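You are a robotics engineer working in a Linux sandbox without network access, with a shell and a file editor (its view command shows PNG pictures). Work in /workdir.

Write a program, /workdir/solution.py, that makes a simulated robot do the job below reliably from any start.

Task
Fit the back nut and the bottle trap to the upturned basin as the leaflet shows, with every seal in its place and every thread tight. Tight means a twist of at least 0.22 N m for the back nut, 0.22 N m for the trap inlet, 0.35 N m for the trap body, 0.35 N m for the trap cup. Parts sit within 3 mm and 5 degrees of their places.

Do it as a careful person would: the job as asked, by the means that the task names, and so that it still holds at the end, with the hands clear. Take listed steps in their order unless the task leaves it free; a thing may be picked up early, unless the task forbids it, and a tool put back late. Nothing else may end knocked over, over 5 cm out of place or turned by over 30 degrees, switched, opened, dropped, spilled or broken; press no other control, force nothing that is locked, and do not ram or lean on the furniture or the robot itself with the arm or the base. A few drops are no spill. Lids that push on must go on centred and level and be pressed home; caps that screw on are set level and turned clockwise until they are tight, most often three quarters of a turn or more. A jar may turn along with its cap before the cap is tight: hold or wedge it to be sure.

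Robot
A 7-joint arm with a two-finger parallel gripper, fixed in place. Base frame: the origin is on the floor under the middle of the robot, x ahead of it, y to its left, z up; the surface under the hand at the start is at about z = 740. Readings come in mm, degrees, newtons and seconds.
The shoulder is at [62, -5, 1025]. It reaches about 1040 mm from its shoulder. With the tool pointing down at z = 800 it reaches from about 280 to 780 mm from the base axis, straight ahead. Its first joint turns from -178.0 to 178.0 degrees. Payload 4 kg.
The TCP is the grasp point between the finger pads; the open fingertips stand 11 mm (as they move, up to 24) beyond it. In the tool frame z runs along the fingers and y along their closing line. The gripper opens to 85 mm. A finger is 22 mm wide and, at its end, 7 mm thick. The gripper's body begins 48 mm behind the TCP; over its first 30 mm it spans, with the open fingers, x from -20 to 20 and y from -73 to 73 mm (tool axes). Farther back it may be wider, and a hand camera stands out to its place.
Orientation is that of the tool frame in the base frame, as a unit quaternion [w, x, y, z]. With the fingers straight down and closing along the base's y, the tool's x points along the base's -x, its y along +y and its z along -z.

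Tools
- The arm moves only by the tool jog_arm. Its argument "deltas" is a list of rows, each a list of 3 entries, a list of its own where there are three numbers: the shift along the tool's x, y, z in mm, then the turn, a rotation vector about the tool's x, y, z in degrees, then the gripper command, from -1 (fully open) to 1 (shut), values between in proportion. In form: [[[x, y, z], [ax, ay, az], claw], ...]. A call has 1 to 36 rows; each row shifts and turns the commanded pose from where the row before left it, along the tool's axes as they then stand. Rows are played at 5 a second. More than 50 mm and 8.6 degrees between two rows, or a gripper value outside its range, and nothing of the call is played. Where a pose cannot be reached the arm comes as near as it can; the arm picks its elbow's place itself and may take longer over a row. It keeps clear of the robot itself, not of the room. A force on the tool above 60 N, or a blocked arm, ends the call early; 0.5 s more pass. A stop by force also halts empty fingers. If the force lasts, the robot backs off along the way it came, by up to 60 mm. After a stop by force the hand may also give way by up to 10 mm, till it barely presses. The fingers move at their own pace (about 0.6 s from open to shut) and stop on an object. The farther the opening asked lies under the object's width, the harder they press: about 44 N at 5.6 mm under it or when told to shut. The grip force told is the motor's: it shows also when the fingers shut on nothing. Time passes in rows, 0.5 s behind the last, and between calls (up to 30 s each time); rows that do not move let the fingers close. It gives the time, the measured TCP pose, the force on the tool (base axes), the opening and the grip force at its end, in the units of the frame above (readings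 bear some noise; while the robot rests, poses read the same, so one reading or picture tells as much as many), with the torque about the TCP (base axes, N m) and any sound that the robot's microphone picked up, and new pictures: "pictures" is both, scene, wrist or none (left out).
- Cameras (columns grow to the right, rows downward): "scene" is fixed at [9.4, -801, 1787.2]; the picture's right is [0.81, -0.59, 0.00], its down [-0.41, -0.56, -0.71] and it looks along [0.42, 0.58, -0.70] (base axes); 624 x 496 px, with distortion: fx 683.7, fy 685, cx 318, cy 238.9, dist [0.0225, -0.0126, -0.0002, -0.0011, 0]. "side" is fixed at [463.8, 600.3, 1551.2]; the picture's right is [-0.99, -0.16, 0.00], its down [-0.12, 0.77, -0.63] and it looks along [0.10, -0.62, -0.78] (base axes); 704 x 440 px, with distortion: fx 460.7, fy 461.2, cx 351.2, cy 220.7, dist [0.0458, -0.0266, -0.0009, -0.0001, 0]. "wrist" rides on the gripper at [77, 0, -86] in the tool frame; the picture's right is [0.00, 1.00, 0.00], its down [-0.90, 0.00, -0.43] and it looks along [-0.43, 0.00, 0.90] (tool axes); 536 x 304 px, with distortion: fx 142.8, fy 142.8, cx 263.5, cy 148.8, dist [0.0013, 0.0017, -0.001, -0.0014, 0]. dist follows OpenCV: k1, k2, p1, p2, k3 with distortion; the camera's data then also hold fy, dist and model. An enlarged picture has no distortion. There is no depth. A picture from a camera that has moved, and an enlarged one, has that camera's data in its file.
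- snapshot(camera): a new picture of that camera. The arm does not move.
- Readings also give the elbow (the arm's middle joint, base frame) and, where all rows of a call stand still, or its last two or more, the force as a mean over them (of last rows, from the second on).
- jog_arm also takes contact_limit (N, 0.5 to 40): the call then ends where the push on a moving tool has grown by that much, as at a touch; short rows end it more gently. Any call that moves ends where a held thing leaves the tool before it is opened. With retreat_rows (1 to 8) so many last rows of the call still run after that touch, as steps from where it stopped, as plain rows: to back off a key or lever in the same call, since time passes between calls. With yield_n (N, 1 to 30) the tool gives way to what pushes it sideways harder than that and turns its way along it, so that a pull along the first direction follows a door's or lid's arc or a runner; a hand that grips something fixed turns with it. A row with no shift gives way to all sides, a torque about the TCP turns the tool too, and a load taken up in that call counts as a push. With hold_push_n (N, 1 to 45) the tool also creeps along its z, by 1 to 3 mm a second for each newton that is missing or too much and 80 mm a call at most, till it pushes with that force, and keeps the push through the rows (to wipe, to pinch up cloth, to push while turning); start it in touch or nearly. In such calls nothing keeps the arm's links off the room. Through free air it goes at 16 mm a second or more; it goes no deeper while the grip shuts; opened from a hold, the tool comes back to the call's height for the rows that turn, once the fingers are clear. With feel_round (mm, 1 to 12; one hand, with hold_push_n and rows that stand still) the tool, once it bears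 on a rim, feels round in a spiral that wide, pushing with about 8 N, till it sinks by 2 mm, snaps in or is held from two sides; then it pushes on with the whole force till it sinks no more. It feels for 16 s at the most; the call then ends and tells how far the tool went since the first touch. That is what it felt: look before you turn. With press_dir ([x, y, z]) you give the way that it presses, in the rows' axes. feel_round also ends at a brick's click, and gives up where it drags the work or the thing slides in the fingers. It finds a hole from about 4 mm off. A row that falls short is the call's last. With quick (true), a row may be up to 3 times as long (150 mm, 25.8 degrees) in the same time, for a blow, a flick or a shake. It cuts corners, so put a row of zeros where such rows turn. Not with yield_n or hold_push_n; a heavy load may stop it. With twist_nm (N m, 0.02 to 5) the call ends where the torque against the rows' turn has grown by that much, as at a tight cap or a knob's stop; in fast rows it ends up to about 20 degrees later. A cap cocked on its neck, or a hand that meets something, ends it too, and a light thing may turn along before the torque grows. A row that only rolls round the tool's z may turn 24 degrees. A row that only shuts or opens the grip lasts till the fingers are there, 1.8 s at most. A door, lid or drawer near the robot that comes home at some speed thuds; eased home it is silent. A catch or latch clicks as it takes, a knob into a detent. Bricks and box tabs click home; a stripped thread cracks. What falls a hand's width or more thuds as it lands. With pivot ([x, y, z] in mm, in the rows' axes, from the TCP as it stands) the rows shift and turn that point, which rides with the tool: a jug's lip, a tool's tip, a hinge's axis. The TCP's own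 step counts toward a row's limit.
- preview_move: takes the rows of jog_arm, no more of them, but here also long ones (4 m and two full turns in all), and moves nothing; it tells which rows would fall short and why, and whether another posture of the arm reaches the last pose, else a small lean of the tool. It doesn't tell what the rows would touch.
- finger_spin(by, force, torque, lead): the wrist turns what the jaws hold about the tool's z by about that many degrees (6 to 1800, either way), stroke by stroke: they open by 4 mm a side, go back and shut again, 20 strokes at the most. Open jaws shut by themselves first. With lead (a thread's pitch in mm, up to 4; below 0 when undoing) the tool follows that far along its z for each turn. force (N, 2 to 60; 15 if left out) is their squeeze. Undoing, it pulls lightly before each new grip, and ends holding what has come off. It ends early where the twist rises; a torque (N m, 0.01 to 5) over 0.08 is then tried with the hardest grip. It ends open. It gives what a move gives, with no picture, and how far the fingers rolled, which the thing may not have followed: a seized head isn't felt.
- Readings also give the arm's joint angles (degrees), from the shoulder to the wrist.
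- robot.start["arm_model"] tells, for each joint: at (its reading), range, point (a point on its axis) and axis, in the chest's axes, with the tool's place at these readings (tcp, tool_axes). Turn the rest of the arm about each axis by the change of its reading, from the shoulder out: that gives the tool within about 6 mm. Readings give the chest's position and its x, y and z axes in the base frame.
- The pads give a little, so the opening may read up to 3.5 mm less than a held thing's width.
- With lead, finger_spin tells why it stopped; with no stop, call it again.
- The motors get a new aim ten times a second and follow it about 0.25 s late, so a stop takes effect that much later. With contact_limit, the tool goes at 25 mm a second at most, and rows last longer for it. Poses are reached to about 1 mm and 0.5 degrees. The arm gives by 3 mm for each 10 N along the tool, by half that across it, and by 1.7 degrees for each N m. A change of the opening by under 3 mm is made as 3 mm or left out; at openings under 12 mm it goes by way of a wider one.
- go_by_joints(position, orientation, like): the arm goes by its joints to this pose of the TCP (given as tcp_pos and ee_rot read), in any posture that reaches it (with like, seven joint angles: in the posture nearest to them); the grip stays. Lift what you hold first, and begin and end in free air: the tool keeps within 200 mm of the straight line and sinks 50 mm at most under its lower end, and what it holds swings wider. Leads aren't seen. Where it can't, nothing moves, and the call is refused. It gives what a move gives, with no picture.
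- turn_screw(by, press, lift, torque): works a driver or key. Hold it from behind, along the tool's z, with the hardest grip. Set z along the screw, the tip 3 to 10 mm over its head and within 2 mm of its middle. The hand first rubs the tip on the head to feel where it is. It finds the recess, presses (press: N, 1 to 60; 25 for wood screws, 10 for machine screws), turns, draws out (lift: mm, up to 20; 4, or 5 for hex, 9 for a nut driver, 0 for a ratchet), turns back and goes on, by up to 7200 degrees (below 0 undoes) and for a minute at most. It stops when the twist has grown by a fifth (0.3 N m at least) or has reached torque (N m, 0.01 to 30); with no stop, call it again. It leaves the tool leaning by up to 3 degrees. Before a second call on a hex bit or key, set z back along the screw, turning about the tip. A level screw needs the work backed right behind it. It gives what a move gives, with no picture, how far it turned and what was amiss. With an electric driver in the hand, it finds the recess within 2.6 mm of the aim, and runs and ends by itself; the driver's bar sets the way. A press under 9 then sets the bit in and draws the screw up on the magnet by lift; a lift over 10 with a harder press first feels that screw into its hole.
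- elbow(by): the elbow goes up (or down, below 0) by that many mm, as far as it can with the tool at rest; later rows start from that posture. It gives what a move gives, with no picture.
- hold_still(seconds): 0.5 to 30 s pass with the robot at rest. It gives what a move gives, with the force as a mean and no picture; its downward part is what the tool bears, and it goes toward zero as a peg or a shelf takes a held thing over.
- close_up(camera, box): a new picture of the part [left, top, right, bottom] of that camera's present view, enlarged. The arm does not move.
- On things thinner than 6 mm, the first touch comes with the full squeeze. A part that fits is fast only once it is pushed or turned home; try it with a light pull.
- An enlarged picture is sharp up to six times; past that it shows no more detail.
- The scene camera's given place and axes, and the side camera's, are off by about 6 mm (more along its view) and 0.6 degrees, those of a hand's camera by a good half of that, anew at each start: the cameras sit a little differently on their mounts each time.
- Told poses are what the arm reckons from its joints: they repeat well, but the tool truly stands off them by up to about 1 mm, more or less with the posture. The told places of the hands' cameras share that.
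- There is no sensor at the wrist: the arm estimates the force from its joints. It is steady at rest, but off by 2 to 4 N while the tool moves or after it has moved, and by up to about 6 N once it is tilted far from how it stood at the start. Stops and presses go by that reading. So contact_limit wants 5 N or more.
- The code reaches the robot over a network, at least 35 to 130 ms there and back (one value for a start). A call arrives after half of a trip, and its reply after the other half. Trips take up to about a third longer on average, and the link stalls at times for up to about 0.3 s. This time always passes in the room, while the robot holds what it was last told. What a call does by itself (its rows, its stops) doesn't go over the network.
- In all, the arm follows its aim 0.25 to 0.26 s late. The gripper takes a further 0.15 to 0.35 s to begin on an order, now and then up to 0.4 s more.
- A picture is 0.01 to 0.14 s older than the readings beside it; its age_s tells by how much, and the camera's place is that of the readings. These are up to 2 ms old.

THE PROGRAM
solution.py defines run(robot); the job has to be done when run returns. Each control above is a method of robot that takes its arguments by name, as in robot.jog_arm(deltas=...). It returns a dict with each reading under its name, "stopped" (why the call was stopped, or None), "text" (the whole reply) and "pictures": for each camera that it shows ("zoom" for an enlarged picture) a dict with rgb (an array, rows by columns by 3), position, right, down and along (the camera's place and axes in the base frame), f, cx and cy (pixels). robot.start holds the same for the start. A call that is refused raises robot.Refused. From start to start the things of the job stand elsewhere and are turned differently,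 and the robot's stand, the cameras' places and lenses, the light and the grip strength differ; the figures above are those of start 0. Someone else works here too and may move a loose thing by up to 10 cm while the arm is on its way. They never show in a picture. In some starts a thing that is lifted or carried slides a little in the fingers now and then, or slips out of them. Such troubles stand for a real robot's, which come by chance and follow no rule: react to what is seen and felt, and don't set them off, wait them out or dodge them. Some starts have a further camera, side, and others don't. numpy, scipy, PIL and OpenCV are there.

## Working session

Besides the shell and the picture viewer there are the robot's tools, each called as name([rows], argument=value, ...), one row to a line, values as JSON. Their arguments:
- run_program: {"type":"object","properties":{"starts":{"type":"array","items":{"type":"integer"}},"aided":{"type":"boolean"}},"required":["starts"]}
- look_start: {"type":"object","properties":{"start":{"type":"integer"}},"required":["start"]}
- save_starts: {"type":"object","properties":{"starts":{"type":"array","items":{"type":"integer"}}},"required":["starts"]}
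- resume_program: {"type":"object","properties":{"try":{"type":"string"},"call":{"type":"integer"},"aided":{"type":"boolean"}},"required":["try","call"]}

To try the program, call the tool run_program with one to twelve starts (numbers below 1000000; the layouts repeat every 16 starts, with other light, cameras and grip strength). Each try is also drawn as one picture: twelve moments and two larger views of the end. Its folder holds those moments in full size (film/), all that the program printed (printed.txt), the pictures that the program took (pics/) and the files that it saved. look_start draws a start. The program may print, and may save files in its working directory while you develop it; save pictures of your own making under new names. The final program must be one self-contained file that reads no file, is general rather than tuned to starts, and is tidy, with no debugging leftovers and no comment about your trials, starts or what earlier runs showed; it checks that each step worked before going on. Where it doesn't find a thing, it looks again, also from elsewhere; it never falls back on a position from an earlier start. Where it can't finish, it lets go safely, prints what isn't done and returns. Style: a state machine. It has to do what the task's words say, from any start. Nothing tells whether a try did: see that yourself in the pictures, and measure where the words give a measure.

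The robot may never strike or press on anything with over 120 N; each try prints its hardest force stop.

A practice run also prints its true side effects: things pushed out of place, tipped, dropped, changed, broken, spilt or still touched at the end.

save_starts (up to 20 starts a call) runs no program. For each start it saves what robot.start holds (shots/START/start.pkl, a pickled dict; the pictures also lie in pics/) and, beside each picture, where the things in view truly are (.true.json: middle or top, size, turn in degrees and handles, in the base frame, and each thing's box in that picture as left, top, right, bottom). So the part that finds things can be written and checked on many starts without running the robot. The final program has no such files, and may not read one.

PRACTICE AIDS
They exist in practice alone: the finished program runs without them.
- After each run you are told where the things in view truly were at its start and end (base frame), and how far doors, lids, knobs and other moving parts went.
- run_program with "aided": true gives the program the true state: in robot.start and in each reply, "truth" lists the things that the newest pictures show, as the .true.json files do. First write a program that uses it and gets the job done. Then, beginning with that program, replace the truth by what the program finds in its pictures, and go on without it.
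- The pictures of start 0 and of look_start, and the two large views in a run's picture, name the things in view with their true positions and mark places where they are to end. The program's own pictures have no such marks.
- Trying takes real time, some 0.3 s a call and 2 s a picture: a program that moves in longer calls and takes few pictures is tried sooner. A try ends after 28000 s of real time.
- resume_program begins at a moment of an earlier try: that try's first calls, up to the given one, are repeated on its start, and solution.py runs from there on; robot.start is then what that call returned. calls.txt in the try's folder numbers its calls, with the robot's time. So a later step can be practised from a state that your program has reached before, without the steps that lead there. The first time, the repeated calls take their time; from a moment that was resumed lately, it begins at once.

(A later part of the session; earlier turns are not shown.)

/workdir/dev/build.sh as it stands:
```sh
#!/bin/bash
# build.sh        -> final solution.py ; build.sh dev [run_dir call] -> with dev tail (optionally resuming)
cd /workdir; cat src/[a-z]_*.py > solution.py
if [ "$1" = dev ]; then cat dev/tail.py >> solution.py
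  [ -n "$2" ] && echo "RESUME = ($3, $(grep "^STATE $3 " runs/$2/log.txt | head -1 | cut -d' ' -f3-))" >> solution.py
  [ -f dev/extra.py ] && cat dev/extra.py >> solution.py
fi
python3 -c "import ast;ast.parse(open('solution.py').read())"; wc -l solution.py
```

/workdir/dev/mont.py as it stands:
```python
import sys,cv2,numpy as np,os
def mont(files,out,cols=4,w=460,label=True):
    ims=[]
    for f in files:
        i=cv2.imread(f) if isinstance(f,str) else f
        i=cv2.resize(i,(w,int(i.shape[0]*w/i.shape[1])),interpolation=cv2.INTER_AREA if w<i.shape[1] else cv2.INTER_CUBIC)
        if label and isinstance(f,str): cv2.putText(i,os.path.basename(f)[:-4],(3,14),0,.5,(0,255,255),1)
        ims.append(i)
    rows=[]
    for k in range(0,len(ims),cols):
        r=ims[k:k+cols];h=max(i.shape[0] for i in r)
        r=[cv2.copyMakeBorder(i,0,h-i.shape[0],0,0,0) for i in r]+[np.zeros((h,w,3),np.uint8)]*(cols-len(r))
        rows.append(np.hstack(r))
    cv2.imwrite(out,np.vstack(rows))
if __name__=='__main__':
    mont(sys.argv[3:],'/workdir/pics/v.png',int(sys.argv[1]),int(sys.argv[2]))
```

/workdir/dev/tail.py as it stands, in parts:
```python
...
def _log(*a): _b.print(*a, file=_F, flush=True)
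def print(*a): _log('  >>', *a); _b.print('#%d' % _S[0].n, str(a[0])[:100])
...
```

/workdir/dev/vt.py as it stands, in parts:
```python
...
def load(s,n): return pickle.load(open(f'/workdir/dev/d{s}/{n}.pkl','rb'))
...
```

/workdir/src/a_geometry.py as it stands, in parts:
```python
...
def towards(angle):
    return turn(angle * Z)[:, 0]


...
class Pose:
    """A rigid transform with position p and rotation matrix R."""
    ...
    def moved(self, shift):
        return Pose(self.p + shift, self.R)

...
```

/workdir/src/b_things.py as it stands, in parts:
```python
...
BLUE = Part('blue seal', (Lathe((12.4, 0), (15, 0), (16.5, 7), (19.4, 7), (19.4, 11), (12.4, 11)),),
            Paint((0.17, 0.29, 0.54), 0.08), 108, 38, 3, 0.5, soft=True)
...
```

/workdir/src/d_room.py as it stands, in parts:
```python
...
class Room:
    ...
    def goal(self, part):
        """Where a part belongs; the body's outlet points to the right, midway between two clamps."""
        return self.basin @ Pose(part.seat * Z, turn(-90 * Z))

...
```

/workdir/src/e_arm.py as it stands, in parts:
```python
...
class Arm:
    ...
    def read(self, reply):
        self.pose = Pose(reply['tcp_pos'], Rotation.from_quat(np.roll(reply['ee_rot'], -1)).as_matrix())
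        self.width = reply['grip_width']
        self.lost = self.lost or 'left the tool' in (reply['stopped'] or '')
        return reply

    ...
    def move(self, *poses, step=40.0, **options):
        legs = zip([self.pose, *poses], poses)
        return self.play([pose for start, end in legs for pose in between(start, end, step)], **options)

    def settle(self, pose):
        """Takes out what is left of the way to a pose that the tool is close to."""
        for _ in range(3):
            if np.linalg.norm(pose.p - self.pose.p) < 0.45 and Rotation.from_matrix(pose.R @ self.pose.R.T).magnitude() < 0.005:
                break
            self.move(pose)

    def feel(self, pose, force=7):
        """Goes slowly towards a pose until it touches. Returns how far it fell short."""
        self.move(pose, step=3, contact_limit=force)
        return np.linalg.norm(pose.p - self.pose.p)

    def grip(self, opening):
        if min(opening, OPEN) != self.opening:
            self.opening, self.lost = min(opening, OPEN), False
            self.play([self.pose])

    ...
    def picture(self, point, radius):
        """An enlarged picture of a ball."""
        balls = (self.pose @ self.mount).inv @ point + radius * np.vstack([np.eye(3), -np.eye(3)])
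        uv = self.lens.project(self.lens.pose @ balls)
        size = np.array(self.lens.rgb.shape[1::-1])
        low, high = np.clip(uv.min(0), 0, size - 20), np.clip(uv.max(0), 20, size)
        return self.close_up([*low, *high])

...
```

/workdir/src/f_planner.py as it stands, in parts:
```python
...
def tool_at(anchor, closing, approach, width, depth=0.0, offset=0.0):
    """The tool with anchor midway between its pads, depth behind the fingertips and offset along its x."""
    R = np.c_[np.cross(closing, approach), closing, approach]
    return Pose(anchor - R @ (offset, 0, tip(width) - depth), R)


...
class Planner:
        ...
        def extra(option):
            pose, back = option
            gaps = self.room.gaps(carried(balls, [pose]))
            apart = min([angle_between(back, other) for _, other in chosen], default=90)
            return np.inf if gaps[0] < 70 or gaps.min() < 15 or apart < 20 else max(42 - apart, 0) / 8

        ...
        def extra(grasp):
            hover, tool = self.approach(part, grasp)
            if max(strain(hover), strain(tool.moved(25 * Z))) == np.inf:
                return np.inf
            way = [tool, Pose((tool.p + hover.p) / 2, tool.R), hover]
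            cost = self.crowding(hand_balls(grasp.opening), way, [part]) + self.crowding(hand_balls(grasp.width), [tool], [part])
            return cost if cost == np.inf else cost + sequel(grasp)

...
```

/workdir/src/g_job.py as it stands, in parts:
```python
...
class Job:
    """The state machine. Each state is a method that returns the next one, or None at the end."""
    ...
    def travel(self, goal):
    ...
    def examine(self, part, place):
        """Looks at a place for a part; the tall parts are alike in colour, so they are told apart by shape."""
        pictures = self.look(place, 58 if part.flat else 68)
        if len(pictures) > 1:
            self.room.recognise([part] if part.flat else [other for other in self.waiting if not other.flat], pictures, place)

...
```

```bash
cd /workdir; python3 dev/mont.py 1 1400 runs/032_start0/z024*.jpg runs/032_start0/z027*.jpg runs/032_start7/z027*.jpg; python3 - <<'E'
import pickle
for f in ['z024_rec_blue','z025_con_blue','z026_hand_blue','z027_chk_blue']:
    d=pickle.load(open('/workdir/runs/032_start0/%s.pkl'%f,'rb')); print(f,d['truth']['blue seal'])
E
```

```text
z024_rec_blue {'name': 'blue seal', 'centre': [475.0, 61.0, 745.0], 'size': [38.0, 38.0, 11.0], 'yaw': 49.0, 'tilt': 0, 'foot_top_z': [740.0, 751.0]}
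z025_con_blue {'name': 'blue seal', 'centre': [475.0, 61.0, 745.0], 'size': [38.0, 38.0, 11.0], 'yaw': 49.0, 'tilt': 0, 'foot_top_z': [740.0, 751.0]}
z026_hand_blue {'name': 'blue seal', 'centre': [718.0, -51.0, 872.0], 'size': [38.0, 38.0, 11.0], 'yaw': 49.0, 'tilt': 0, 'foot_top_z': [866.0, 878.0]}
z027_chk_blue {'name': 'blue seal', 'centre': [721.0, -46.0, 860.0], 'size': [38.0, 38.0, 11.0], 'yaw': 173.0, 'tilt': 180, 'foot_top_z': [855.0, 866.0]}
```

View /workdir/pics/v.png

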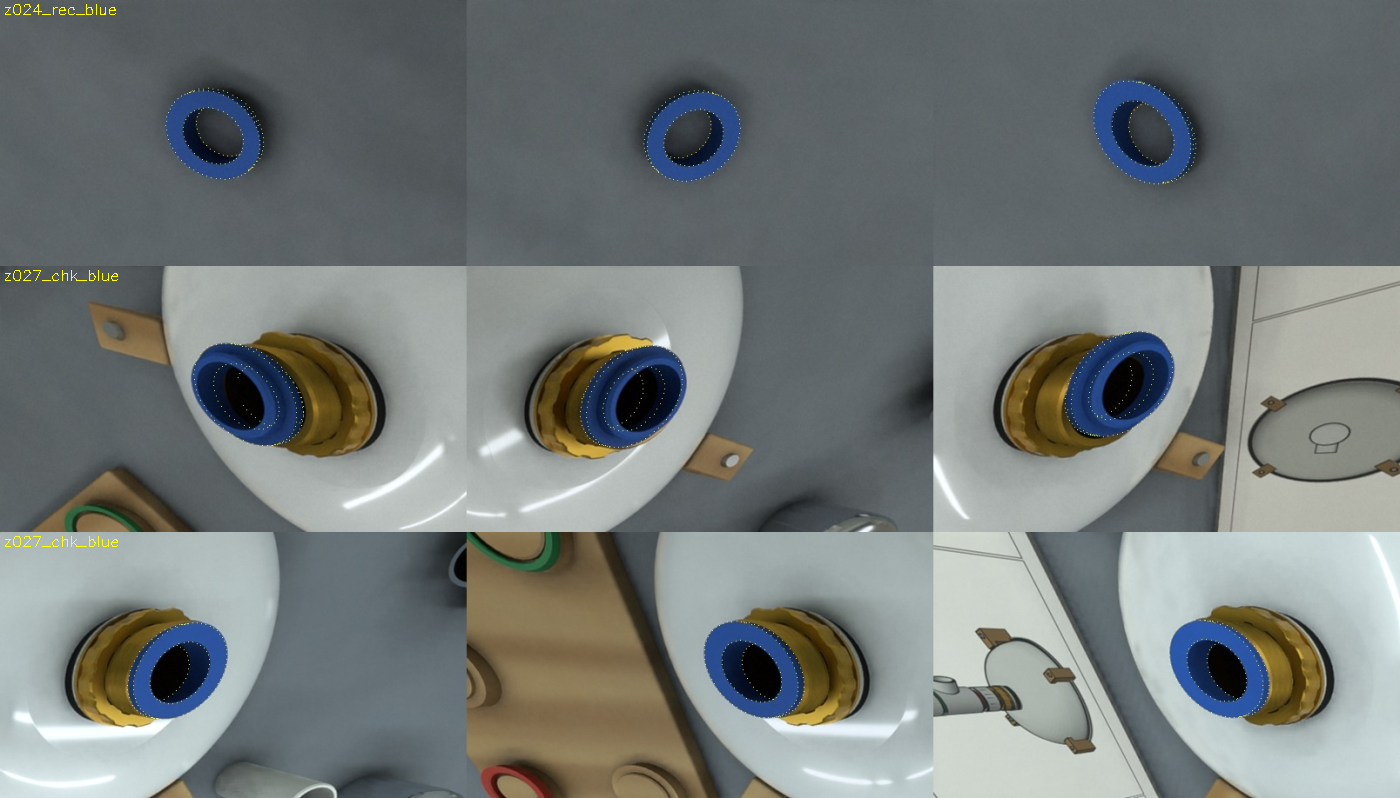

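```bash
cd /workdir; grep -n -i "blue" dev/e*.py | cut -c1-220 | head -30; cat runs/032_start0/calls.txt | sed -n 205,232p | cut -c1-260
```

```text
dev/e1.py:8:    for n in ['red seal','white washer','green seal','thick black washer','back nut','blue seal','dip tube','trap cup','trap body','trap inlet']:
dev/e10.py:4:    z=zt+tip(od if n!='blue seal' else w)
dev/e10.py:12:    S=np.array([618.3,-50.2,854.7]); n='blue seal'
dev/e10.py:33:        a.zoom(S,45,'i_s%d'%(k)); tr(a,n); tr(a,'blue seal')
dev/e20.py:31:    for n in ['thick black washer','red seal','white washer','green seal','back nut','blue seal','dip tube','trap cup','trap body','trap inlet']:
dev/e3.py:11:    for n,od in [('thick black washer',55),('white washer',55),('red seal',43),('green seal',57),('blue seal',38),('back nut',55),('dip tube',31),('trap inlet',52),('trap cup',58)]:
dev/e6.py:3:    S=np.array([618.3,-50.2,854.7]); n='blue seal'
dev/e8.py:4:    for n,od,yaw,sqs in [('blue seal',38,-90,((5,743),(10,743),(14,743),(18,743),(25,743),(38,743)))]:
205 434.3 s close_up
206 436.7 s jog_arm
207 438.7 s jog_arm
208 438.8 s close_up
209 439.7 s jog_arm
210 440.4 s jog_arm
211 441.2 s jog_arm
212 443.6 s jog_arm
213 444.9 s jog_arm
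214 446.3 s jog_arm
215 448.9 s jog_arm
216 449.7 s jog_arm
217 450.6 s jog_arm
218 451.4 s jog_arm
219 451.4 s close_up
220 452.2 s jog_arm
221 453.0 s jog_arm
222 453.8 s jog_arm
223 454.5 s jog_arm
224 456.9 s jog_arm
225 457.9 s jog_arm
226 458.8 s jog_arm
227 460.2 s jog_arm
228 462.2 s jog_arm
229 462.3 s close_up
230 464.8 s jog_arm
231 464.9 s close_up
232 468.3 s jog_arm
```

```bash
cd /workdir; cat dev/e8.py | head -30; for d in runs/0{08,09,10,11,12,13,14,15,16,17}*; do echo $d; grep -i blue $d/printed.txt | cut -c1-200 | head -12; done 2>/dev/null | head -70; python3 dev/mont.py 2 1200 runs/032_start0/z026*.jpg runs/032_start7/z026*.jpg
```

```text
def run(robot):
    a = Arm(robot); T=dict(a.truth)
    a.take(robot.go_by_joints(position=[500,50,950], orientation=quat(down(-90)), like=[7,25,0,75,0,80,83]))
    for n,od,yaw,sqs in [('blue seal',38,-90,((5,743),(10,743),(14,743),(18,743),(25,743),(38,743)))]:
        R=down(yaw); N=n.split()[0]
        for k,(sq,zt) in enumerate(sqs):
            t=a.truth[n]; c=np.array(t['centre']); z=zt+tip(od-sq)
            if k==0: a.move([a.p[0],a.p[1],900]); a.move([c[0],c[1],900],R)
            a.grip(od+9); a.move([c[0],c[1],z+20],R); goto(a,np.array([c[0],c[1],z]),R,step=10)
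            r=a.grip(od-sq); s='%s sq %s tip %.1f:'%(n,sq,a.p[2]-tip(r['grip_width']))
            for i in range(5):
                s+=' %.1f/%.1f'%(r['grip_width'],r['grip_force']); r=a.take(robot.hold_still(seconds=.5))
            a.zoom(c,35,N+'_%d_a'%k); print(s); s=''
            for i in range(6):
                r=a.take(robot.jog_arm(deltas=[[[0,0,-1.5],[0,0,0],a.claw]]))
                if i%2: a.zoom(c,35,N+'_%d_b%d'%(k,i)); s+='(%d,%d)'%(a.truth[n]['centre'][2],a.truth[n]['tilt'])
                s+=' z%.1f %.1f/%.1f'%(a.p[2]-z,r['grip_width'],r['grip_force'])
            print('    ',s)
            a.move([c[0],c[1],z+.5],R,step=3); a.grip(od+9); a.move([c[0],c[1],z+20],R); a.snap()
runs/008_start3
runs/009_start3
#67 grip blue seal | p[686.4, 34.2, 944.8] | F[0.2, -0.3, -1.3] | M[0.0, -0.05, 0.2] | w34.7 | g0.0 | q7 -175.3
   truth blue seal [765.0, 62.0, 745.0] yaw -83.0 tilt 0 [740.0, 751.0]
   truth blue seal [765.0, 62.0, 745.0] yaw -83.0 tilt 0 [740.0, 751.0]
   truth blue seal [765.0, 62.0, 745.0] yaw -83.0 tilt 0 [740.0, 751.0]
   truth blue seal [765.0, 62.0, 745.0] yaw -83.0 tilt 0 [740.0, 751.0]
   truth blue seal [765.0, 62.0, 745.0] yaw -83.0 tilt 0 [740.0, 751.0]
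   truth blue seal [765.0, 62.0, 745.0] yaw -83.0 tilt 0 [740.0, 751.0]
   truth blue seal [765.0, 62.0, 745.0] yaw -83.0 tilt 0 [740.0, 751.0]
runs/010_start3
#71 grip blue seal | p[765.1, 62.2, 768.7] | F[0.3, -1.1, 0.3] | M[0.14, 0.07, 0.1] | w35.4 | g1.5 | q7 148.3
   truth blue seal [765.0, 62.0, 745.0] yaw -83.0 tilt 0 [740.0, 751.0]
   truth blue seal [765.0, 62.0, 745.0] yaw -83.0 tilt 0 [740.0, 751.0]
   truth blue seal [765.0, 62.0, 745.0] yaw -83.0 tilt 0 [740.0, 751.0]
   truth blue seal [765.0, 62.0, 745.0] yaw -83.0 tilt 0 [740.0, 751.0]
   truth blue seal [765.0, 62.0, 745.0] yaw -83.0 tilt 0 [740.0, 751.0]
   truth blue seal [765.0, 62.0, 745.0] yaw -83.0 tilt 0 [740.0, 751.0]
   truth blue seal [765.0, 62.0, 745.0] yaw -83.0 tilt 0 [740.0, 751.0]
runs/011_start3
runs/012_start3
runs/013_start3
#11 blue seal sq 3 | p[764.6, 61.4, 765.5] | F[-0.6, 0.6, -2.8] | M[-0.09, -0.05, 0.07] | w35.7 | g0.9 | q7 148.4
   truth blue seal [765.0, 62.0, 760.0] yaw -83.0 tilt 0 [755.0, 766.0]
#23 blue seal sq 5 | p[766.5, 62.5, 766.2] | F[-0.4, -1.3, -0.5] | M[0.14, 0.03, 0.06] | w33.7 | g0.9 | q7 148.8
   truth blue seal [766.0, 62.0, 745.0] yaw -81.0 tilt 0 [740.0, 751.0]
#34 blue seal sq 7 | p[766.0, 61.9, 766.1] | F[-0.8, -2.1, 0.1] | M[0.3, -0.06, 0.17] | w32.0 | g0.5 | q7 148.5
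   truth blue seal [766.0, 61.0, 745.0] yaw -80.0 tilt 0 [740.0, 751.0]
runs/014_start0
blue seal sq 7 tip 743.0: w 31.7 g 0.3 -> w 31.9 g 1.9 -> w 31.2 g 0.1 [0. 0. 0.] 0
blue seal sq 5 tip 743.1: w 34.1 g 0.1 -> w 33.7 g 1.6 -> w 33.2 g 0.0 [0. 1. 0.] 0
blue seal sq 3 tip 743.3: w 35.6 g 0.4 -> w 35.2 g 0.1 -> w 35.2 g 0.1 [ 0. -1.  0.] 0
blue seal sq 3 tip 745.4: w 36.1 g 1.9 -> w 35.2 g 0.1 -> w 35.2 g 0.1 [ 1. -1.  0.] 0
blue seal sq 5 tip 741.6: w 34.1 g 1.0 -> w 33.2 g 0.0 -> w 33.2 g 0.0 [0. 1. 0.] 0
blue seal sq 10 tip 745.1: w 28.8 g 1.3 -> w 28.4 g 0.1 -> w 28.4 g 0.0 [-1.  0.  0.] 0
blue seal sq 2 tip 743.4: w 36.7 g 0.6 -> w 36.3 g 0.1 -> w 36.3 g 0.1 [1. 0. 0.] 0
runs/014_start12
blue seal sq 7 tip 743.7: w 32.1 g 1.1 -> w 31.5 g 0.9 -> w 31.5 g 0.9 [ 0. -1. 15.] 0
blue seal sq 5 tip 743.8: w 32.4 g 1.1 -> w 32.4 g 1.0 -> w 32.4 g 1.0 [ 0.  1. 15.] 0
blue seal sq 3 tip 742.6: w 35.7 g 1.0 -> w 35.1 g 0.1 -> w 35.1 g 0.0 [2. 0. 0.] 0
blue seal sq 3 tip 745.3: w 36.0 g 1.9 -> w 35.1 g 0.1 -> w 35.1 g 0.2 [-1. -1.  0.] 0
blue seal sq 5 tip 741.5: w 33.6 g 0.7 -> w 32.1 g 0.0 -> w 32.1 g 0.0 [1. 0. 0.] 0
blue seal sq 10 tip 745.4: w 29.7 g 2.2 -> w 27.9 g 0.0 -> w 27.9 g 0.0 [0. 1. 0.] 0
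blue seal sq 2 tip 743.2: w 36.3 g 0.5 -> w 36.3 g 0.6 -> w 36.3 g 0.3 [ 0.  1. 15.] 1
runs/015_start0
blue seal sq 5 tip 743.2: 31.2/0.4 34.1/0.1 34.1/0.4 34.1/0.6 34.3/0.7
blue seal sq 10 tip 743.8: 28.8/0.9 28.8/1.4 28.8/1.5 28.8/1.2 28.8/0.8
blue seal sq 14 tip 743.2: 24.0/2.4 24.0/3.1 24.0/2.5 24.0/2.7 24.0/3.5
blue seal sq 18 tip 743.8: 21.6/5.7 21.6/6.2 21.6/6.2 21.6/6.1 21.6/5.5
blue seal sq 25 tip 744.3: 18.5/31.4 18.5/27.1 18.5/26.6 18.5/27.6 18.5/26.7
blue seal sq 38 tip 743.2: 18.0/43.4 18.0/43.9 18.0/43.2 18.0/43.8 18.0/43.0
runs/016_start0
runs/017_start3
#67 grip blue seal | p[765.3, 62.6, 768.1] | F[-0.4, -1.8, 0.6] | M[0.24, -0.22, 0.16] | w24.1 | g3.0 | q7 147.7
   truth blue seal [765.0, 61.0, 757.0] yaw -81.0 tilt 0 [751.0, 763.0]
   truth blue seal [764.0, 62.0, 907.0] yaw -82.0 tilt 1 [901.0, 912.0]
   truth blue seal [619.0, -50.0, 864.0] yaw -81.0 tilt 1 [858.0, 870.0]
   truth blue seal [619.0, -50.0, 857.0] yaw -80.0 tilt 8 [848.0, 866.0]
   truth blue seal [619.0, -50.0, 853.0] yaw -79.0 tilt 0 [848.0, 859.0]
   truth blue seal [619.0, -50.0, 853.0] yaw -79.0 tilt 0 [848.0, 859.0]
   truth blue seal [619.0, -50.0, 853.0] yaw -79.0 tilt 0 [848.0, 859.0]
   truth blue seal [617.0, -50.0, 853.0] yaw -79.0 tilt 0 [848.0, 859.0]
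   truth blue seal [617.0, -50.0, 853.0] yaw -79.0 tilt 0 [848.0, 859.0]
   truth blue seal [617.0, -50.0, 853.0] yaw -79.0 tilt 0 [848.0, 859.0]
```

View /workdir/pics/v.png

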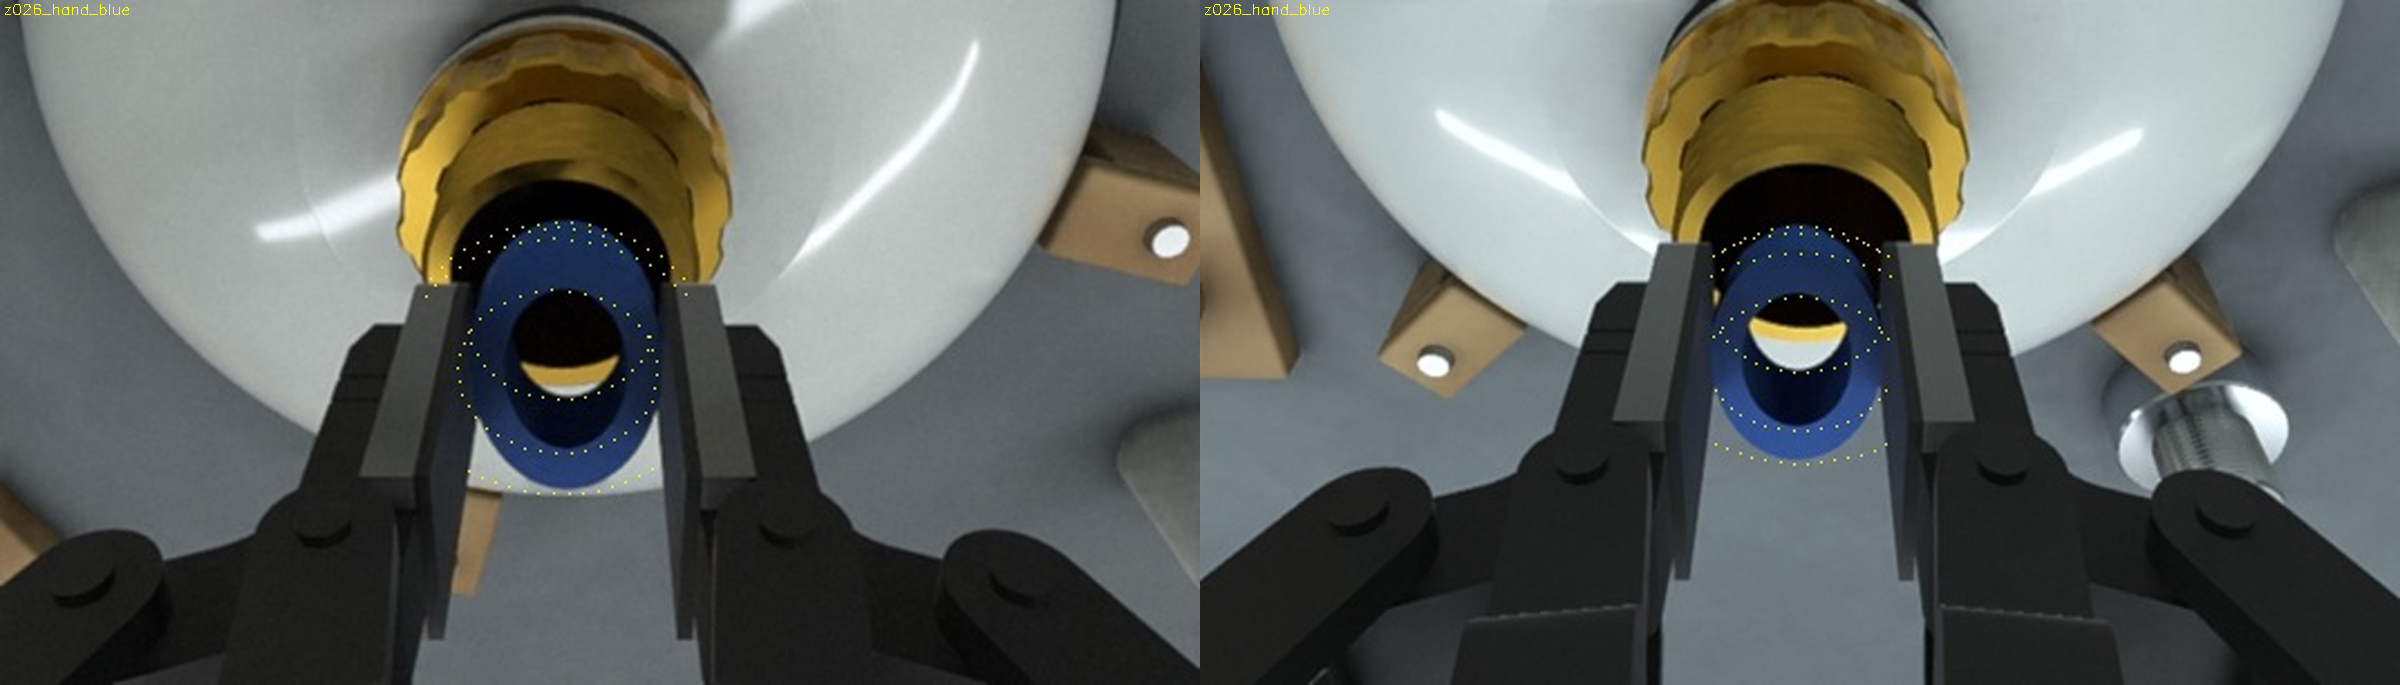

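```bash
cd /workdir; cat > dev/extra.py <<'E'

def _exp(self):
    A,R=self.arm,self.room; rng=np.random.default_rng(1); S=_S[0]
    def T():
        A.picture(A.pose@(20*Z),60); t=S.truth['blue seal']; return t
    def ts(): t=T(); return '%s t%d'%(np.array(t['centre'])-R.goal(BLUE)@BLUE.middle,t['tilt'])
    home=R.loose[BLUE].p.copy(); goal=R.goal(BLUE).p; out=towards(0); sgn=1
    def wall(foot,lev): return min((tool_at(foot+12.5*out+lev*Z,s*out,-Z,14) for s in (-1,1)),key=strain)
    def take(tool,op,cl):
        A.grip(op); self.travel(tool.moved(25*Z)); A.settle(tool.moved(25*Z)); l=A.feel(tool,8); A.grip(cl); w=A.width; A.move(A.pose.moved(25*Z),step=8); return 'left %.1f w %.1f/%.1f'%(l,w,A.width)
    def seen():
        R.loose.pop(BLUE,None); self.examine(BLUE,home+5*Z); return R.loose[BLUE].p
    for k in range(14):
        mode=['wall5','slow','wall3','slow0'][k%4]; p=seen(); e=np.r_[rng.uniform(-1,1,2),0]
        if mode[0]=='w':
            lev=int(mode[-1]); s=take(wall(p,lev),18,0); tool=wall(goal+e,lev)
        else:
            g=lambda f: min((tool_at(f+3*Z,s*out,-Z,23) for s in (-1,1)),key=strain)
            s=take(g(p),54,23); tool=g(goal+e)
        self.travel(tool.moved(20*Z)); A.settle(tool.moved(20*Z)); s+=' | hover '+ts()
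        if mode=='slow0': A.move(tool.moved(5*Z),step=2); A.settle(tool.moved(5*Z))
        else: s+=' left %.1f'%A.feel(tool.moved(-3*Z))
        s+=' | down '+ts()
        if mode[0]=='w': A.grip(18)
        else:
            for w in (27,30.5,34,37.5,41,48): A.grip(w)
        s+=' | open '+ts(); A.move(A.pose.moved(30*Z),step=8); s+=' | up '+ts(); _log(mode,e[:2],s)
        t=T()
        if t['tilt']>20: break
        s=take(wall(goal,6),18,0); s+=' '+ts()
        tool=wall(home,6); self.travel(tool.moved(15*Z)); A.feel(tool.moved(-2*Z)); A.grip(18); A.move(A.pose.moved(30*Z),step=8); _log('      back',s)
Job.find=_exp
E
dev/build.sh dev 032_start0 199
```

```text
1665 solution.py
```

resume_program(try="032_start0", call=199, aided=true)

```text
start 0: the program ran to its end; ended at 460 s after 25 calls; force stops 0; side effects: none; picture: runs/033_start0/film.png
truly, at the start (base frame, mm): thick black washer middle [571.0, 219.0, 764.0], turned -92.0 degrees; white washer middle [664.0, 316.0, 762.0], turned -92.0 degrees; blue seal middle [475.0, 61.0, 745.0], turned 49.0 degrees; red seal middle [574.0, 319.0, 762.0], turned -92.0 degrees; dip tube middle [512.0, -140.0, 770.0], turned 90.0 degrees; green seal middle [751.0, 213.0, 762.0], turned -92.0 degrees; back nut middle [623.0, 139.0, 747.0], turned 149.0 degrees; trap inlet middle [668.0, -427.0, 763.0], turned -65.0 degrees; trap body middle [571.0, -342.0, 767.0], turned 109.0 degrees; trap cup middle [496.0, -227.0, 764.0], turned -95.0 degrees
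truly, at the end (base frame, mm): thick black washer middle [718.0, -50.0, 814.0], turned -92.0 degrees; white washer middle [719.0, -49.0, 820.0], turned -137.0 degrees; blue seal middle [794.0, -59.0, 809.0], turned -63.0 degrees; red seal middle [574.0, 319.0, 762.0], turned -92.0 degrees; dip tube middle [512.0, -140.0, 770.0], turned 90.0 degrees; green seal middle [751.0, 213.0, 762.0], turned -92.0 degrees; back nut middle [718.0, -50.0, 829.0], turned 112.0 degrees; trap inlet middle [668.0, -427.0, 763.0], turned -65.0 degrees; trap body middle [571.0, -342.0, 767.0], turned 109.0 degrees; trap cup middle [496.0, -227.0, 764.0], turned -95.0 degrees; leaflet middle [976.0, -61.0, 873.0], turned -97.0 degrees; seal board middle [662.0, 266.0, 751.0], turned -92.0 degrees
calls 223 clock 460 cpu 1
```

```bash
cd /workdir; dev/lg 033_start0 250; ls runs/033_start0/pics | tail -8
```

```text
    z001 recognise blue [474.8  60.3 739.7] 0.55 err[-0.2 -0.7  0.2] tilt0/0
    feel left [1.7 0.2 0.5]
    feel left [ 0.2 -0.5 -9.5]
wall5 [0.  0.9] left 1.8 w 12.3/12.3 | hover [25.5  0.6 20.8] t0 left 9.5 | down [25.5  1.6  7.8] t0 | open [27.5  1.6  5.8] t9 | up [ 76.5  -8.4 -44.2] t165
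252_zoom.json
252_zoom.png
254_zoom.json
254_zoom.png
256_zoom.json
256_zoom.png
257_zoom.json
257_zoom.png
```

```bash
cd /workdir; sed -i 's/for s in (-1,1))/for s in (1,))/g' dev/extra.py; dev/build.sh dev 032_start0 199
```

```text
1665 solution.py
```

resume_program(try="032_start0", call=199, aided=true)

```text
start 0: the program ran to its end; ended at 538 s after 86 calls; force stops 0; side effects: bt hat is still touched; picture: runs/034_start0/film.png
truly, at the start (base frame, mm): thick black washer middle [571.0, 219.0, 764.0], turned -92.0 degrees; white washer middle [664.0, 316.0, 762.0], turned -92.0 degrees; blue seal middle [475.0, 61.0, 745.0], turned 49.0 degrees; red seal middle [574.0, 319.0, 762.0], turned -92.0 degrees; dip tube middle [512.0, -140.0, 770.0], turned 90.0 degrees; green seal middle [751.0, 213.0, 762.0], turned -92.0 degrees; back nut middle [623.0, 139.0, 747.0], turned 149.0 degrees; trap inlet middle [668.0, -427.0, 763.0], turned -65.0 degrees; trap body middle [571.0, -342.0, 767.0], turned 109.0 degrees; trap cup middle [496.0, -227.0, 764.0], turned -95.0 degrees
truly, at the end (base frame, mm): thick black washer middle [718.0, -50.0, 814.0], turned -92.0 degrees; white washer middle [719.0, -49.0, 820.0], turned -137.0 degrees; blue seal middle [399.0, -2.0, 841.0], turned -26.0 degrees; red seal middle [574.0, 319.0, 762.0], turned -92.0 degrees; dip tube middle [512.0, -140.0, 770.0], turned 90.0 degrees; green seal middle [751.0, 213.0, 762.0], turned -92.0 degrees; back nut middle [718.0, -50.0, 829.0], turned 112.0 degrees; trap inlet middle [668.0, -427.0, 763.0], turned -65.0 degrees; trap body middle [571.0, -342.0, 767.0], turned 109.0 degrees; trap cup middle [496.0, -227.0, 764.0], turned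 -95.0 degrees; seal board middle [662.0, 266.0, 751.0], turned -92.0 degrees
Traceback (most recent call last):
  File "solution.py", line 1629, in run
    try: job.run()
         ~~~~~~~^^
  File "solution.py", line 1202, in run
    state = state()
  File "solution.py", line 1647, in _exp
    mode=['wall5','slow','wall3','slow0'][k%4]; p=seen(); e=np.r_[rng.uniform(-1,1,2),0]
                                                  ~~~~^^
  File "solution.py", line 1645, in seen
    R.loose.pop(BLUE,None); self.examine(BLUE,home+5*Z); return R.loose[BLUE].p
                                                                ~~~~~~~^^^^^^
KeyError: Part(name='blue seal', solids=(<<run_path>.Lathe object at 0x7f75a148f5c0>,), paint=Paint(shares=(0.17, 0.29, 0.54), spread=0.08, darkest=0.15, brightest=9.0), seat=108, grip_width=38, grip_level=3, clarity=0.5, two_way=False, torque=0, run_in=0, soft=True, thin=False)

calls 284 clock 538 cpu 13
```

```bash
cd /workdir; dev/lg 034_start0 250 | grep -v "feel left\|recognise"
```

```text
wall5 [0.  0.9] left 0.8 w 12.3/12.3 | hover [-0.5  0.6 20.8] t1 left 3.2 | down [0.5 1.6 0.8] t1 | open [ 0.5  1.6 -0.2] t0 | up [ 0.5  1.6 -0.2] t0
      back left 1.1 w 12.3/12.3 [-1.5  0.6 24.8] t0
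slow [-0.7  0.9] left 0.6 w 22.9/22.9 | hover [-0.5  2.6 20.8] t0 left 6.7 | down [-0.5  1.6  4.8] t0 | open [-0.5  1.6 -0.2] t0 | up [-0.5  1.6 -0.2] t0
      back left 0.5 w 12.3/12.1 [-0.5 -0.4 25.8] t0
Traceback (most recent call last):
  File "solution.py", line 1629, in run
    try: job.run()
         ~~~~~~~^^
  File "solution.py", line 1202, in run
    state = state()
  File "solution.py", line 1647, in _exp
    mode=['wall5','slow','wall3','slow0'][k%4]; p=seen(); e=np.r_[rng.uniform(-1,1,2),0]
                                                  ~~~~^^
  File "solution.py", line 1645, in seen
    R.loose.pop(BLUE,None); self.examine(BLUE,home+5*Z); return R.loose[BLUE].p
                                                                ~~~~~~~^^^^^^
KeyError: Part(name='blue seal', solids=(<<run_path>.Lathe object at 0x7f75a148f5c0>,), paint=Paint(shares=(0.17, 0.29, 0.54), spread=0.08, darkest=0.15, brightest=9.0), seat=108, grip_width=38, grip_level=3, clarity=0.5, two_way=False, torque=0, run
```

```bash
cd /workdir; python3 - <<'E'
s=open('dev/extra.py').read()
s=s.replace("['wall5','slow','wall3','slow0'][k%4]","['slow','slow0','fast'][k%3]").replace("range(14)","range(21)")
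s=s.replace("""        else:
            for w in (27""","""        elif mode=='fast': A.grip(54)
        else:
            for w in (27""")
s=s.replace("p=seen();","p=np.array(T2()['centre'])*(1,1,0)+R.table*Z;")
s=s.replace("    def seen():","    def T2():\n        self.travel(Pose(home+130*Z,wall(home,0).R)); A.picture(home,60); return S.truth['blue seal']\n    def seen():")
s=s.replace("tool=wall(home,6); self.travel(tool.moved(15*Z)); A.feel(tool.moved(-2*Z)); A.grip(18); A.move(A.pose.moved(30*Z),step=8); _log('      back',s)",
"""tool=wall(home,6); self.travel(tool.moved(8*Z)); A.grip(16); A.move(A.pose.moved(30*Z),step=8)
        if T()['centre'][2]>752: A.grip(0); A.grip(19); _log('   stuck',ts())""")
open('dev/extra.py','w').write(s)
E
dev/build.sh dev 032_start0 199
```

```text
1669 solution.py
```

resume_program(try="032_start0", call=199, aided=true)

```text
start 0: the program ran to its end; ended at 640 s after 150 calls; force stops 18, the hardest at 68 N; side effects: bt nut is still touched; picture: runs/035_start0/film.png
truly, at the start (base frame, mm): thick black washer middle [571.0, 219.0, 764.0], turned -92.0 degrees; white washer middle [664.0, 316.0, 762.0], turned -92.0 degrees; blue seal middle [475.0, 61.0, 745.0], turned 49.0 degrees; red seal middle [574.0, 319.0, 762.0], turned -92.0 degrees; dip tube middle [512.0, -140.0, 770.0], turned 90.0 degrees; green seal middle [751.0, 213.0, 762.0], turned -92.0 degrees; back nut middle [623.0, 139.0, 747.0], turned 149.0 degrees; trap inlet middle [668.0, -427.0, 763.0], turned -65.0 degrees; trap body middle [571.0, -342.0, 767.0], turned 109.0 degrees; trap cup middle [496.0, -227.0, 764.0], turned -95.0 degrees
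truly, at the end (base frame, mm): thick black washer middle [718.0, -50.0, 814.0], turned -91.0 degrees; white washer middle [719.0, -49.0, 820.0], turned -137.0 degrees; blue seal middle [718.0, -49.0, 853.0], turned 60.0 degrees; red seal middle [574.0, 319.0, 762.0], turned -92.0 degrees; dip tube middle [512.0, -140.0, 770.0], turned 90.0 degrees; green seal middle [751.0, 213.0, 762.0], turned -92.0 degrees; back nut middle [718.0, -50.0, 829.0], turned 113.0 degrees; trap inlet middle [668.0, -427.0, 763.0], turned -65.0 degrees; trap body middle [571.0, -342.0, 767.0], turned 109.0 degrees; trap cup middle [496.0, -227.0, 764.0], turned -95.0 degrees; leaflet middle [976.0, -61.0, 873.0], turned -97.0 degrees; seal board middle [662.0, 266.0, 751.0], turned -92.0 degrees
#246 blue seal: _exp: stopped in row 11: the force on the tool passed its limit at 66 N (the readings are
#252 blue seal: _exp: stopped in row 11: the force on the tool passed its limit at 68 N (the readings are
#258 blue seal: _exp: stopped in row 11: the force on the tool passed its limit at 68 N (the readings are
#264 blue seal: _exp: stopped in row 11: the force on the tool passed its limit at 66 N (the readings are
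#270 blue seal: _exp: stopped in row 11: the force on the tool passed its limit at 65 N (the readings are
#276 blue seal: _exp: stopped in row 11: the force on the tool passed its limit at 67 N (the readings are
#282 blue seal: _exp: stopped in row 11: the force on the tool passed its limit at 66 N (the readings are
#288 blue seal: _exp: stopped in row 11: the force on the tool passed its limit at 65 N (the readings are
#294 blue seal: _exp: stopped in row 11: the force on the tool passed its limit at 67 N (the readings are
#300 blue seal: _exp: stopped in row 11: the force on the tool passed its limit at 66 N (the readings are
#306 blue seal: _exp: stopped in row 11: the force on the tool passed its limit at 67 N (the readings are
#312 blue seal: _exp: stopped in row 11: the force on the tool passed its limit at 67 N (the readings are
#318 blue seal: _exp: stopped in row 11: the force on the tool passed its limit at 66 N (the readings are
#324 blue seal: _exp: stopped in row 11: the force on the tool passed its limit at 66 N (the readings are
#330 blue seal: _exp: stopped in row 11: the force on the tool passed its limit at 67 N (the readings are
#336 blue seal: _exp: stopped in row 11: the force on the tool passed its limit at 65 N (the readings are
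#342 blue seal: _exp: stopped in row 11: the force on the tool passed its limit at 66 N (the readings are
#348 blue seal: _exp: stopped in row 11: the force on the tool passed its limit at 66 N (the readings are
#348 Not done: blue seal, trap inlet, red seal, trap body, dip tube, green seal, trap cup
calls 348 clock 640 cpu 2
```

```bash
cd /workdir; dev/lg 035_start0 250 | grep -v "feel left\|recognise"
```

```text
slow [0.  0.9] left 1.3 w 22.4/22.4 | hover [ 0.5 -0.4 20.8] t0 left 6.6 | down [0.5 0.6 4.8] t0 | open [ 0.5  1.6 -0.2] t0 | up [ 0.5  1.6 -0.2] t0
   stuck [ 0.5  1.6 -0.2] t0
     ! jog_arm ['stopped in row 11: the force on the tool passed its limit at 66 N (the readings are from after the stop); the '] 
  >> blue seal: _exp: stopped in row 11: the force on the tool passed its limit at 66 N (the readings are from after the stop); the commanded pose is now the measured one
#246 t479 RECOVER blue w56.8 tries1
#246 t479 LET_GO blue w56.8 tries1
     ! jog_arm ['stopped in row 11: the force on the tool passed its limit at 68 N (the readings are from after the stop); the '] 
  >> blue seal: _exp: stopped in row 11: the force on the tool passed its limit at 68 N (the readings are from after the stop); the commanded pose is now the measured one
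#252 t490 RECOVER blue w55.2 tries2
#252 t490 LET_GO blue w55.2 tries2
     ! jog_arm ['stopped in row 11: the force on the tool passed its limit at 68 N (the readings are from after the stop); the '] 
  >> blue seal: _exp: stopped in row 11: the force on the tool passed its limit at 68 N (the readings are from after the stop); the commanded pose is now the measured one
#258 t499 RECOVER blue w60.5 tries3
#258 t499 LET_GO blue w60.5 tries3
     ! jog_arm ['stopped in row 11: the force on the tool passed its limit at 66 N (the readings are from after the stop); the '] 
  >> blue seal: _exp: stopped in row 11: the force on the tool passed its limit at 66 N (the readings are from after the stop); the commanded pose is now the measured one
#264 t508 RECOVER blue w55.7 tries4
#264 t508 LET_GO blue w55.7 tries4
     ! jog_arm ['stopped in row 11: the force on the tool passed its limit at 65 N (the readings are from after the stop); the '] 
  >> blue seal: _exp: stopped in row 11: the force on the tool passed its limit at 65 N (the readings are from after the stop); the commanded pose is now the measured one
#270 t516 RECOVER blue w56.3 tries5
#270 t516 LET_GO blue w56.3 tries5
     ! jog_arm ['stopped in row 11: the force on the tool passed its limit at 67 N (the readings are from after the stop); the '] 
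  >> blue seal: _exp: stopped in row 11: the force on the tool passed its limit at 67 N (the readings are from after the stop); the commanded pose is now the measured one
#276 t526 RECOVER blue w57.6 tries6
#276 t526 LET_GO blue w57.6 tries6
     ! jog_arm ['stopped in row 11: the force on the tool passed its limit at 66 N (the readings are from after the stop); the '] 
  >> blue seal: _exp: stopped in row 11: the force on the tool passed its limit at 66 N (the readings are from after the stop); the commanded pose is now the measured one
#282 t535 RECOVER blue w55.2 tries7
#282 t535 LET_GO blue w55.2 tries7
     ! jog_arm ['stopped in row 11: the force on the tool passed its limit at 65 N (the readings are from after the stop); the '] 
  >> blue seal: _exp: stopped in row 11: the force on the tool passed its limit at 65 N (the readings are from after the stop); the commanded pose is now the measured one
#288 t544 RECOVER blue w56.8 tries8
#288 t544 LET_GO blue w56.8 tries8
     ! jog_arm ['stopped in row 11: the force on the tool passed its limit at 67 N (the readings are from after the stop); the '] 
  >> blue seal: _exp: stopped in row 11: the force on the tool passed its limit at 67 N (the readings are from after the stop); the commanded pose is now the measured one
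#294 t554 RECOVER blue w57.2 tries9
#294 t554 LET_GO blue w57.2 tries9
     ! jog_arm ['stopped in row 11: the force on the tool passed its limit at 66 N (the readings are from after the stop); the '] 
  >> blue seal: _exp: stopped in row 11: the force on the tool passed its limit at 66 N (the readings are from after the stop); the commanded pose is now the measured one
#300 t564 RECOVER blue w57.2 tries10
#300 t564 LET_GO blue w57.2 tries10
     ! jog_arm ['stopped in row 11: the force on the tool passed its limit at 67 N (the readings are from after the stop); the '] 
  >> blue seal: _exp: stopped in row 11: the force on the tool passed its limit at 67 N (the readings are from after the stop); the commanded pose is now the measured one
#306 t574 RECOVER blue w58.7 tries11
#306 t574 LET_GO blue w58.7 tries11
     ! jog_arm ['stopped in row 11: the force on the tool passed its limit at 67 N (the readings are from after the stop); the '] 
  >> blue seal: _exp: stopped in row 11: the force on the tool passed its limit at 67 N (the readings are from after the stop); the commanded pose is now the measured one
#312 t584 RECOVER blue w59.6 tries12
#312 t584 LET_GO blue w59.6 tries12
     ! jog_arm ['stopped in row 11: the force on the tool passed its limit at 66 N (the readings are from after the stop); the '] 
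  >> blue seal: _exp: stopped in row 11: the force on the tool passed its limit at 66 N (the readings are from after the stop); the commanded pose is now the measured one
#318 t592 RECOVER blue w60.5 tries13
#318 t592 LET_GO blue w60.5 tries13
     ! jog_arm ['stopped in row 11: the force on the tool passed its limit at 66 N (the readings are from after the stop); the '] 
  >> blue seal: _exp: stopped in row 11: the force on the tool passed its limit at 66 N (the readings are from after the stop); the commanded pose is now the measured one
#324 t601 RECOVER blue w55.7 tries14
#324 t601 LET_GO blue w55.7 tries14
     ! jog_arm ['stopped in row 11: the force on the tool passed its limit at 67 N (the readings are from after the stop); the '] 
  >> blue seal: _exp: stopped in row 11: the force on the tool passed its limit at 67 N (the readings are from after the stop); the commanded pose is now the measured one
#330 t611 RECOVER blue w55.2 tries15
#330 t611 LET_GO blue w55.2 tries15
     ! jog_arm ['stopped in row 11: the force on the tool passed its limit at 65 N (the readings are from after the stop); the '] 
  >> blue seal: _exp: stopped in row 11: the force on the tool passed its limit at 65 N (the readings are from after the stop); the commanded pose is now the measured one
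#336 t620 RECOVER blue w56.8 tries16
#336 t620 LET_GO blue w56.8 tries16
     ! jog_arm ['stopped in row 11: the force on the tool passed its limit at 66 N (the readings are from after the stop); the '] 
  >> blue seal: _exp: stopped in row 11: the force on the tool passed its limit at 66 N (the readings are from after the stop); the commanded pose is now the measured one
#342 t630 RECOVER blue w55.2 tries17
#342 t630 LET_GO blue w55.2 tries17
     ! jog_arm ['stopped in row 11: the force on the tool passed its limit at 66 N (the readings are from after the stop); the '] 
  >> blue seal: _exp: stopped in row 11: the force on the tool passed its limit at 66 N (the readings are from after the stop); the commanded pose is now the measured one
  >> Not done: blue seal, trap inlet, red seal, trap body, dip tube, green seal, trap cup
```

```bash
cd /workdir; cat > dev/extra.py <<'E'

def _exp(self):
  try:
    A,R=self.arm,self.room; rng=np.random.default_rng(1); S=_S[0]
    def T(): A.picture(A.pose@(20*Z),60); return S.truth['blue seal']
    def ts(): t=T(); return '%s t%d'%(np.array(t['centre'])-R.goal(BLUE)@BLUE.middle,t['tilt'])
    home=R.loose[BLUE].p.copy(); goal=R.goal(BLUE).p; out=towards(0)
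    g=lambda f,lev: tool_at(f+lev*Z,out,-Z,23)
    def take(tool,op):
        A.grip(op); self.travel(tool.moved(25*Z)); A.settle(tool.moved(25*Z)); l=A.feel(tool,8); A.grip(23); w=A.width; A.move(A.pose.moved(25*Z),step=8); return 'w %.1f'%(A.width)
    def slow():
        for w in (27,31,35,39,48): A.grip(w)
    p=home
    for k in range(18):
        mode,lev=[('slow',3),('slow',5),('fast',5)][k%3]; e=np.r_[rng.uniform(-1.5,1.5,2),0]
        s=take(g(p,lev),50); tool=g(goal+e,lev)
        self.travel(tool.moved(20*Z)); A.settle(tool.moved(20*Z)); s+=' | hover '+ts()
        s+=' left %.1f'%A.feel(tool.moved(-3*Z)); s+=' | down '+ts()
        slow() if mode=='slow' else A.grip(54)
        A.move(A.pose.moved(30*Z),step=8); s+=' | up '+ts(); _log(mode,lev,e[:2],s)
        if T()['tilt']>20: break
        for i in range(3):
            take(g(goal,6.8),46)
            if T()['centre'][2]>865: break
            _log('  regrip')
        else: break
        tool=g(home,7); self.travel(tool.moved(8*Z)); A.feel(tool); slow(); A.move(A.pose.moved(30*Z),step=8)
        t=T(); p=np.array(t['centre'])*(1,1,0)+R.table*Z
        if t['centre'][2]>747 or t['tilt']>10: _log('bad',t); break
  except Trouble as t: _log(t)
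Job.find=_exp
E
dev/build.sh dev 032_start0 199
```

```text
1664 solution.py
```

resume_program(try="032_start0", call=199, aided=true)

```text
start 0: the program ran to its end; ended at 508 s after 72 calls; force stops 0; side effects: bt hat is still touched; picture: runs/036_start0/film.png
truly, at the start (base frame, mm): thick black washer middle [571.0, 219.0, 764.0], turned -92.0 degrees; white washer middle [664.0, 316.0, 762.0], turned -92.0 degrees; blue seal middle [475.0, 61.0, 745.0], turned 49.0 degrees; red seal middle [574.0, 319.0, 762.0], turned -92.0 degrees; dip tube middle [512.0, -140.0, 770.0], turned 90.0 degrees; green seal middle [751.0, 213.0, 762.0], turned -92.0 degrees; back nut middle [623.0, 139.0, 747.0], turned 149.0 degrees; trap inlet middle [668.0, -427.0, 763.0], turned -65.0 degrees; trap body middle [571.0, -342.0, 767.0], turned 109.0 degrees; trap cup middle [496.0, -227.0, 764.0], turned -95.0 degrees
truly, at the end (base frame, mm): thick black washer middle [718.0, -50.0, 814.0], turned -92.0 degrees; white washer middle [719.0, -49.0, 820.0], turned -137.0 degrees; blue seal middle [718.0, -49.0, 853.0], turned 59.0 degrees; red seal middle [574.0, 319.0, 762.0], turned -92.0 degrees; dip tube middle [512.0, -140.0, 770.0], turned 90.0 degrees; green seal middle [751.0, 213.0, 762.0], turned -92.0 degrees; back nut middle [718.0, -50.0, 829.0], turned 112.0 degrees; trap inlet middle [668.0, -427.0, 763.0], turned -65.0 degrees; trap body middle [571.0, -342.0, 767.0], turned 109.0 degrees; trap cup middle [496.0, -227.0, 764.0], turned -95.0 degrees; leaflet middle [976.0, -61.0, 873.0], turned -97.0 degrees; seal board middle [662.0, 266.0, 751.0], turned -92.0 degrees
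calls 270 clock 508 cpu 0
```

```bash
cd /workdir; dev/lg 036_start0 200 | grep -v "feel left\|recognise" | head -40
```

```text
slow 3 [0.  1.4] w 22.9 | hover [ 0.5  2.6 18.8] t0 left 6.7 | down [0.5 1.6 3.8] t10 | up [-0.5  1.6 -0.2] t0
slow 5 [-1.1  1.3] w 24.0 | hover [-1.5  1.6 17.8] t0 left 8.6 | down [ 1.5  1.6 -0.2] t0 | up [ 0.5  1.6 -0.2] t0
     ! jog_arm ['stopped in row 1: the held thing left the tool; the commanded pose is now the measured one'] 
stopped in row 1: the held thing left the tool; the commanded pose is now the measured one
```

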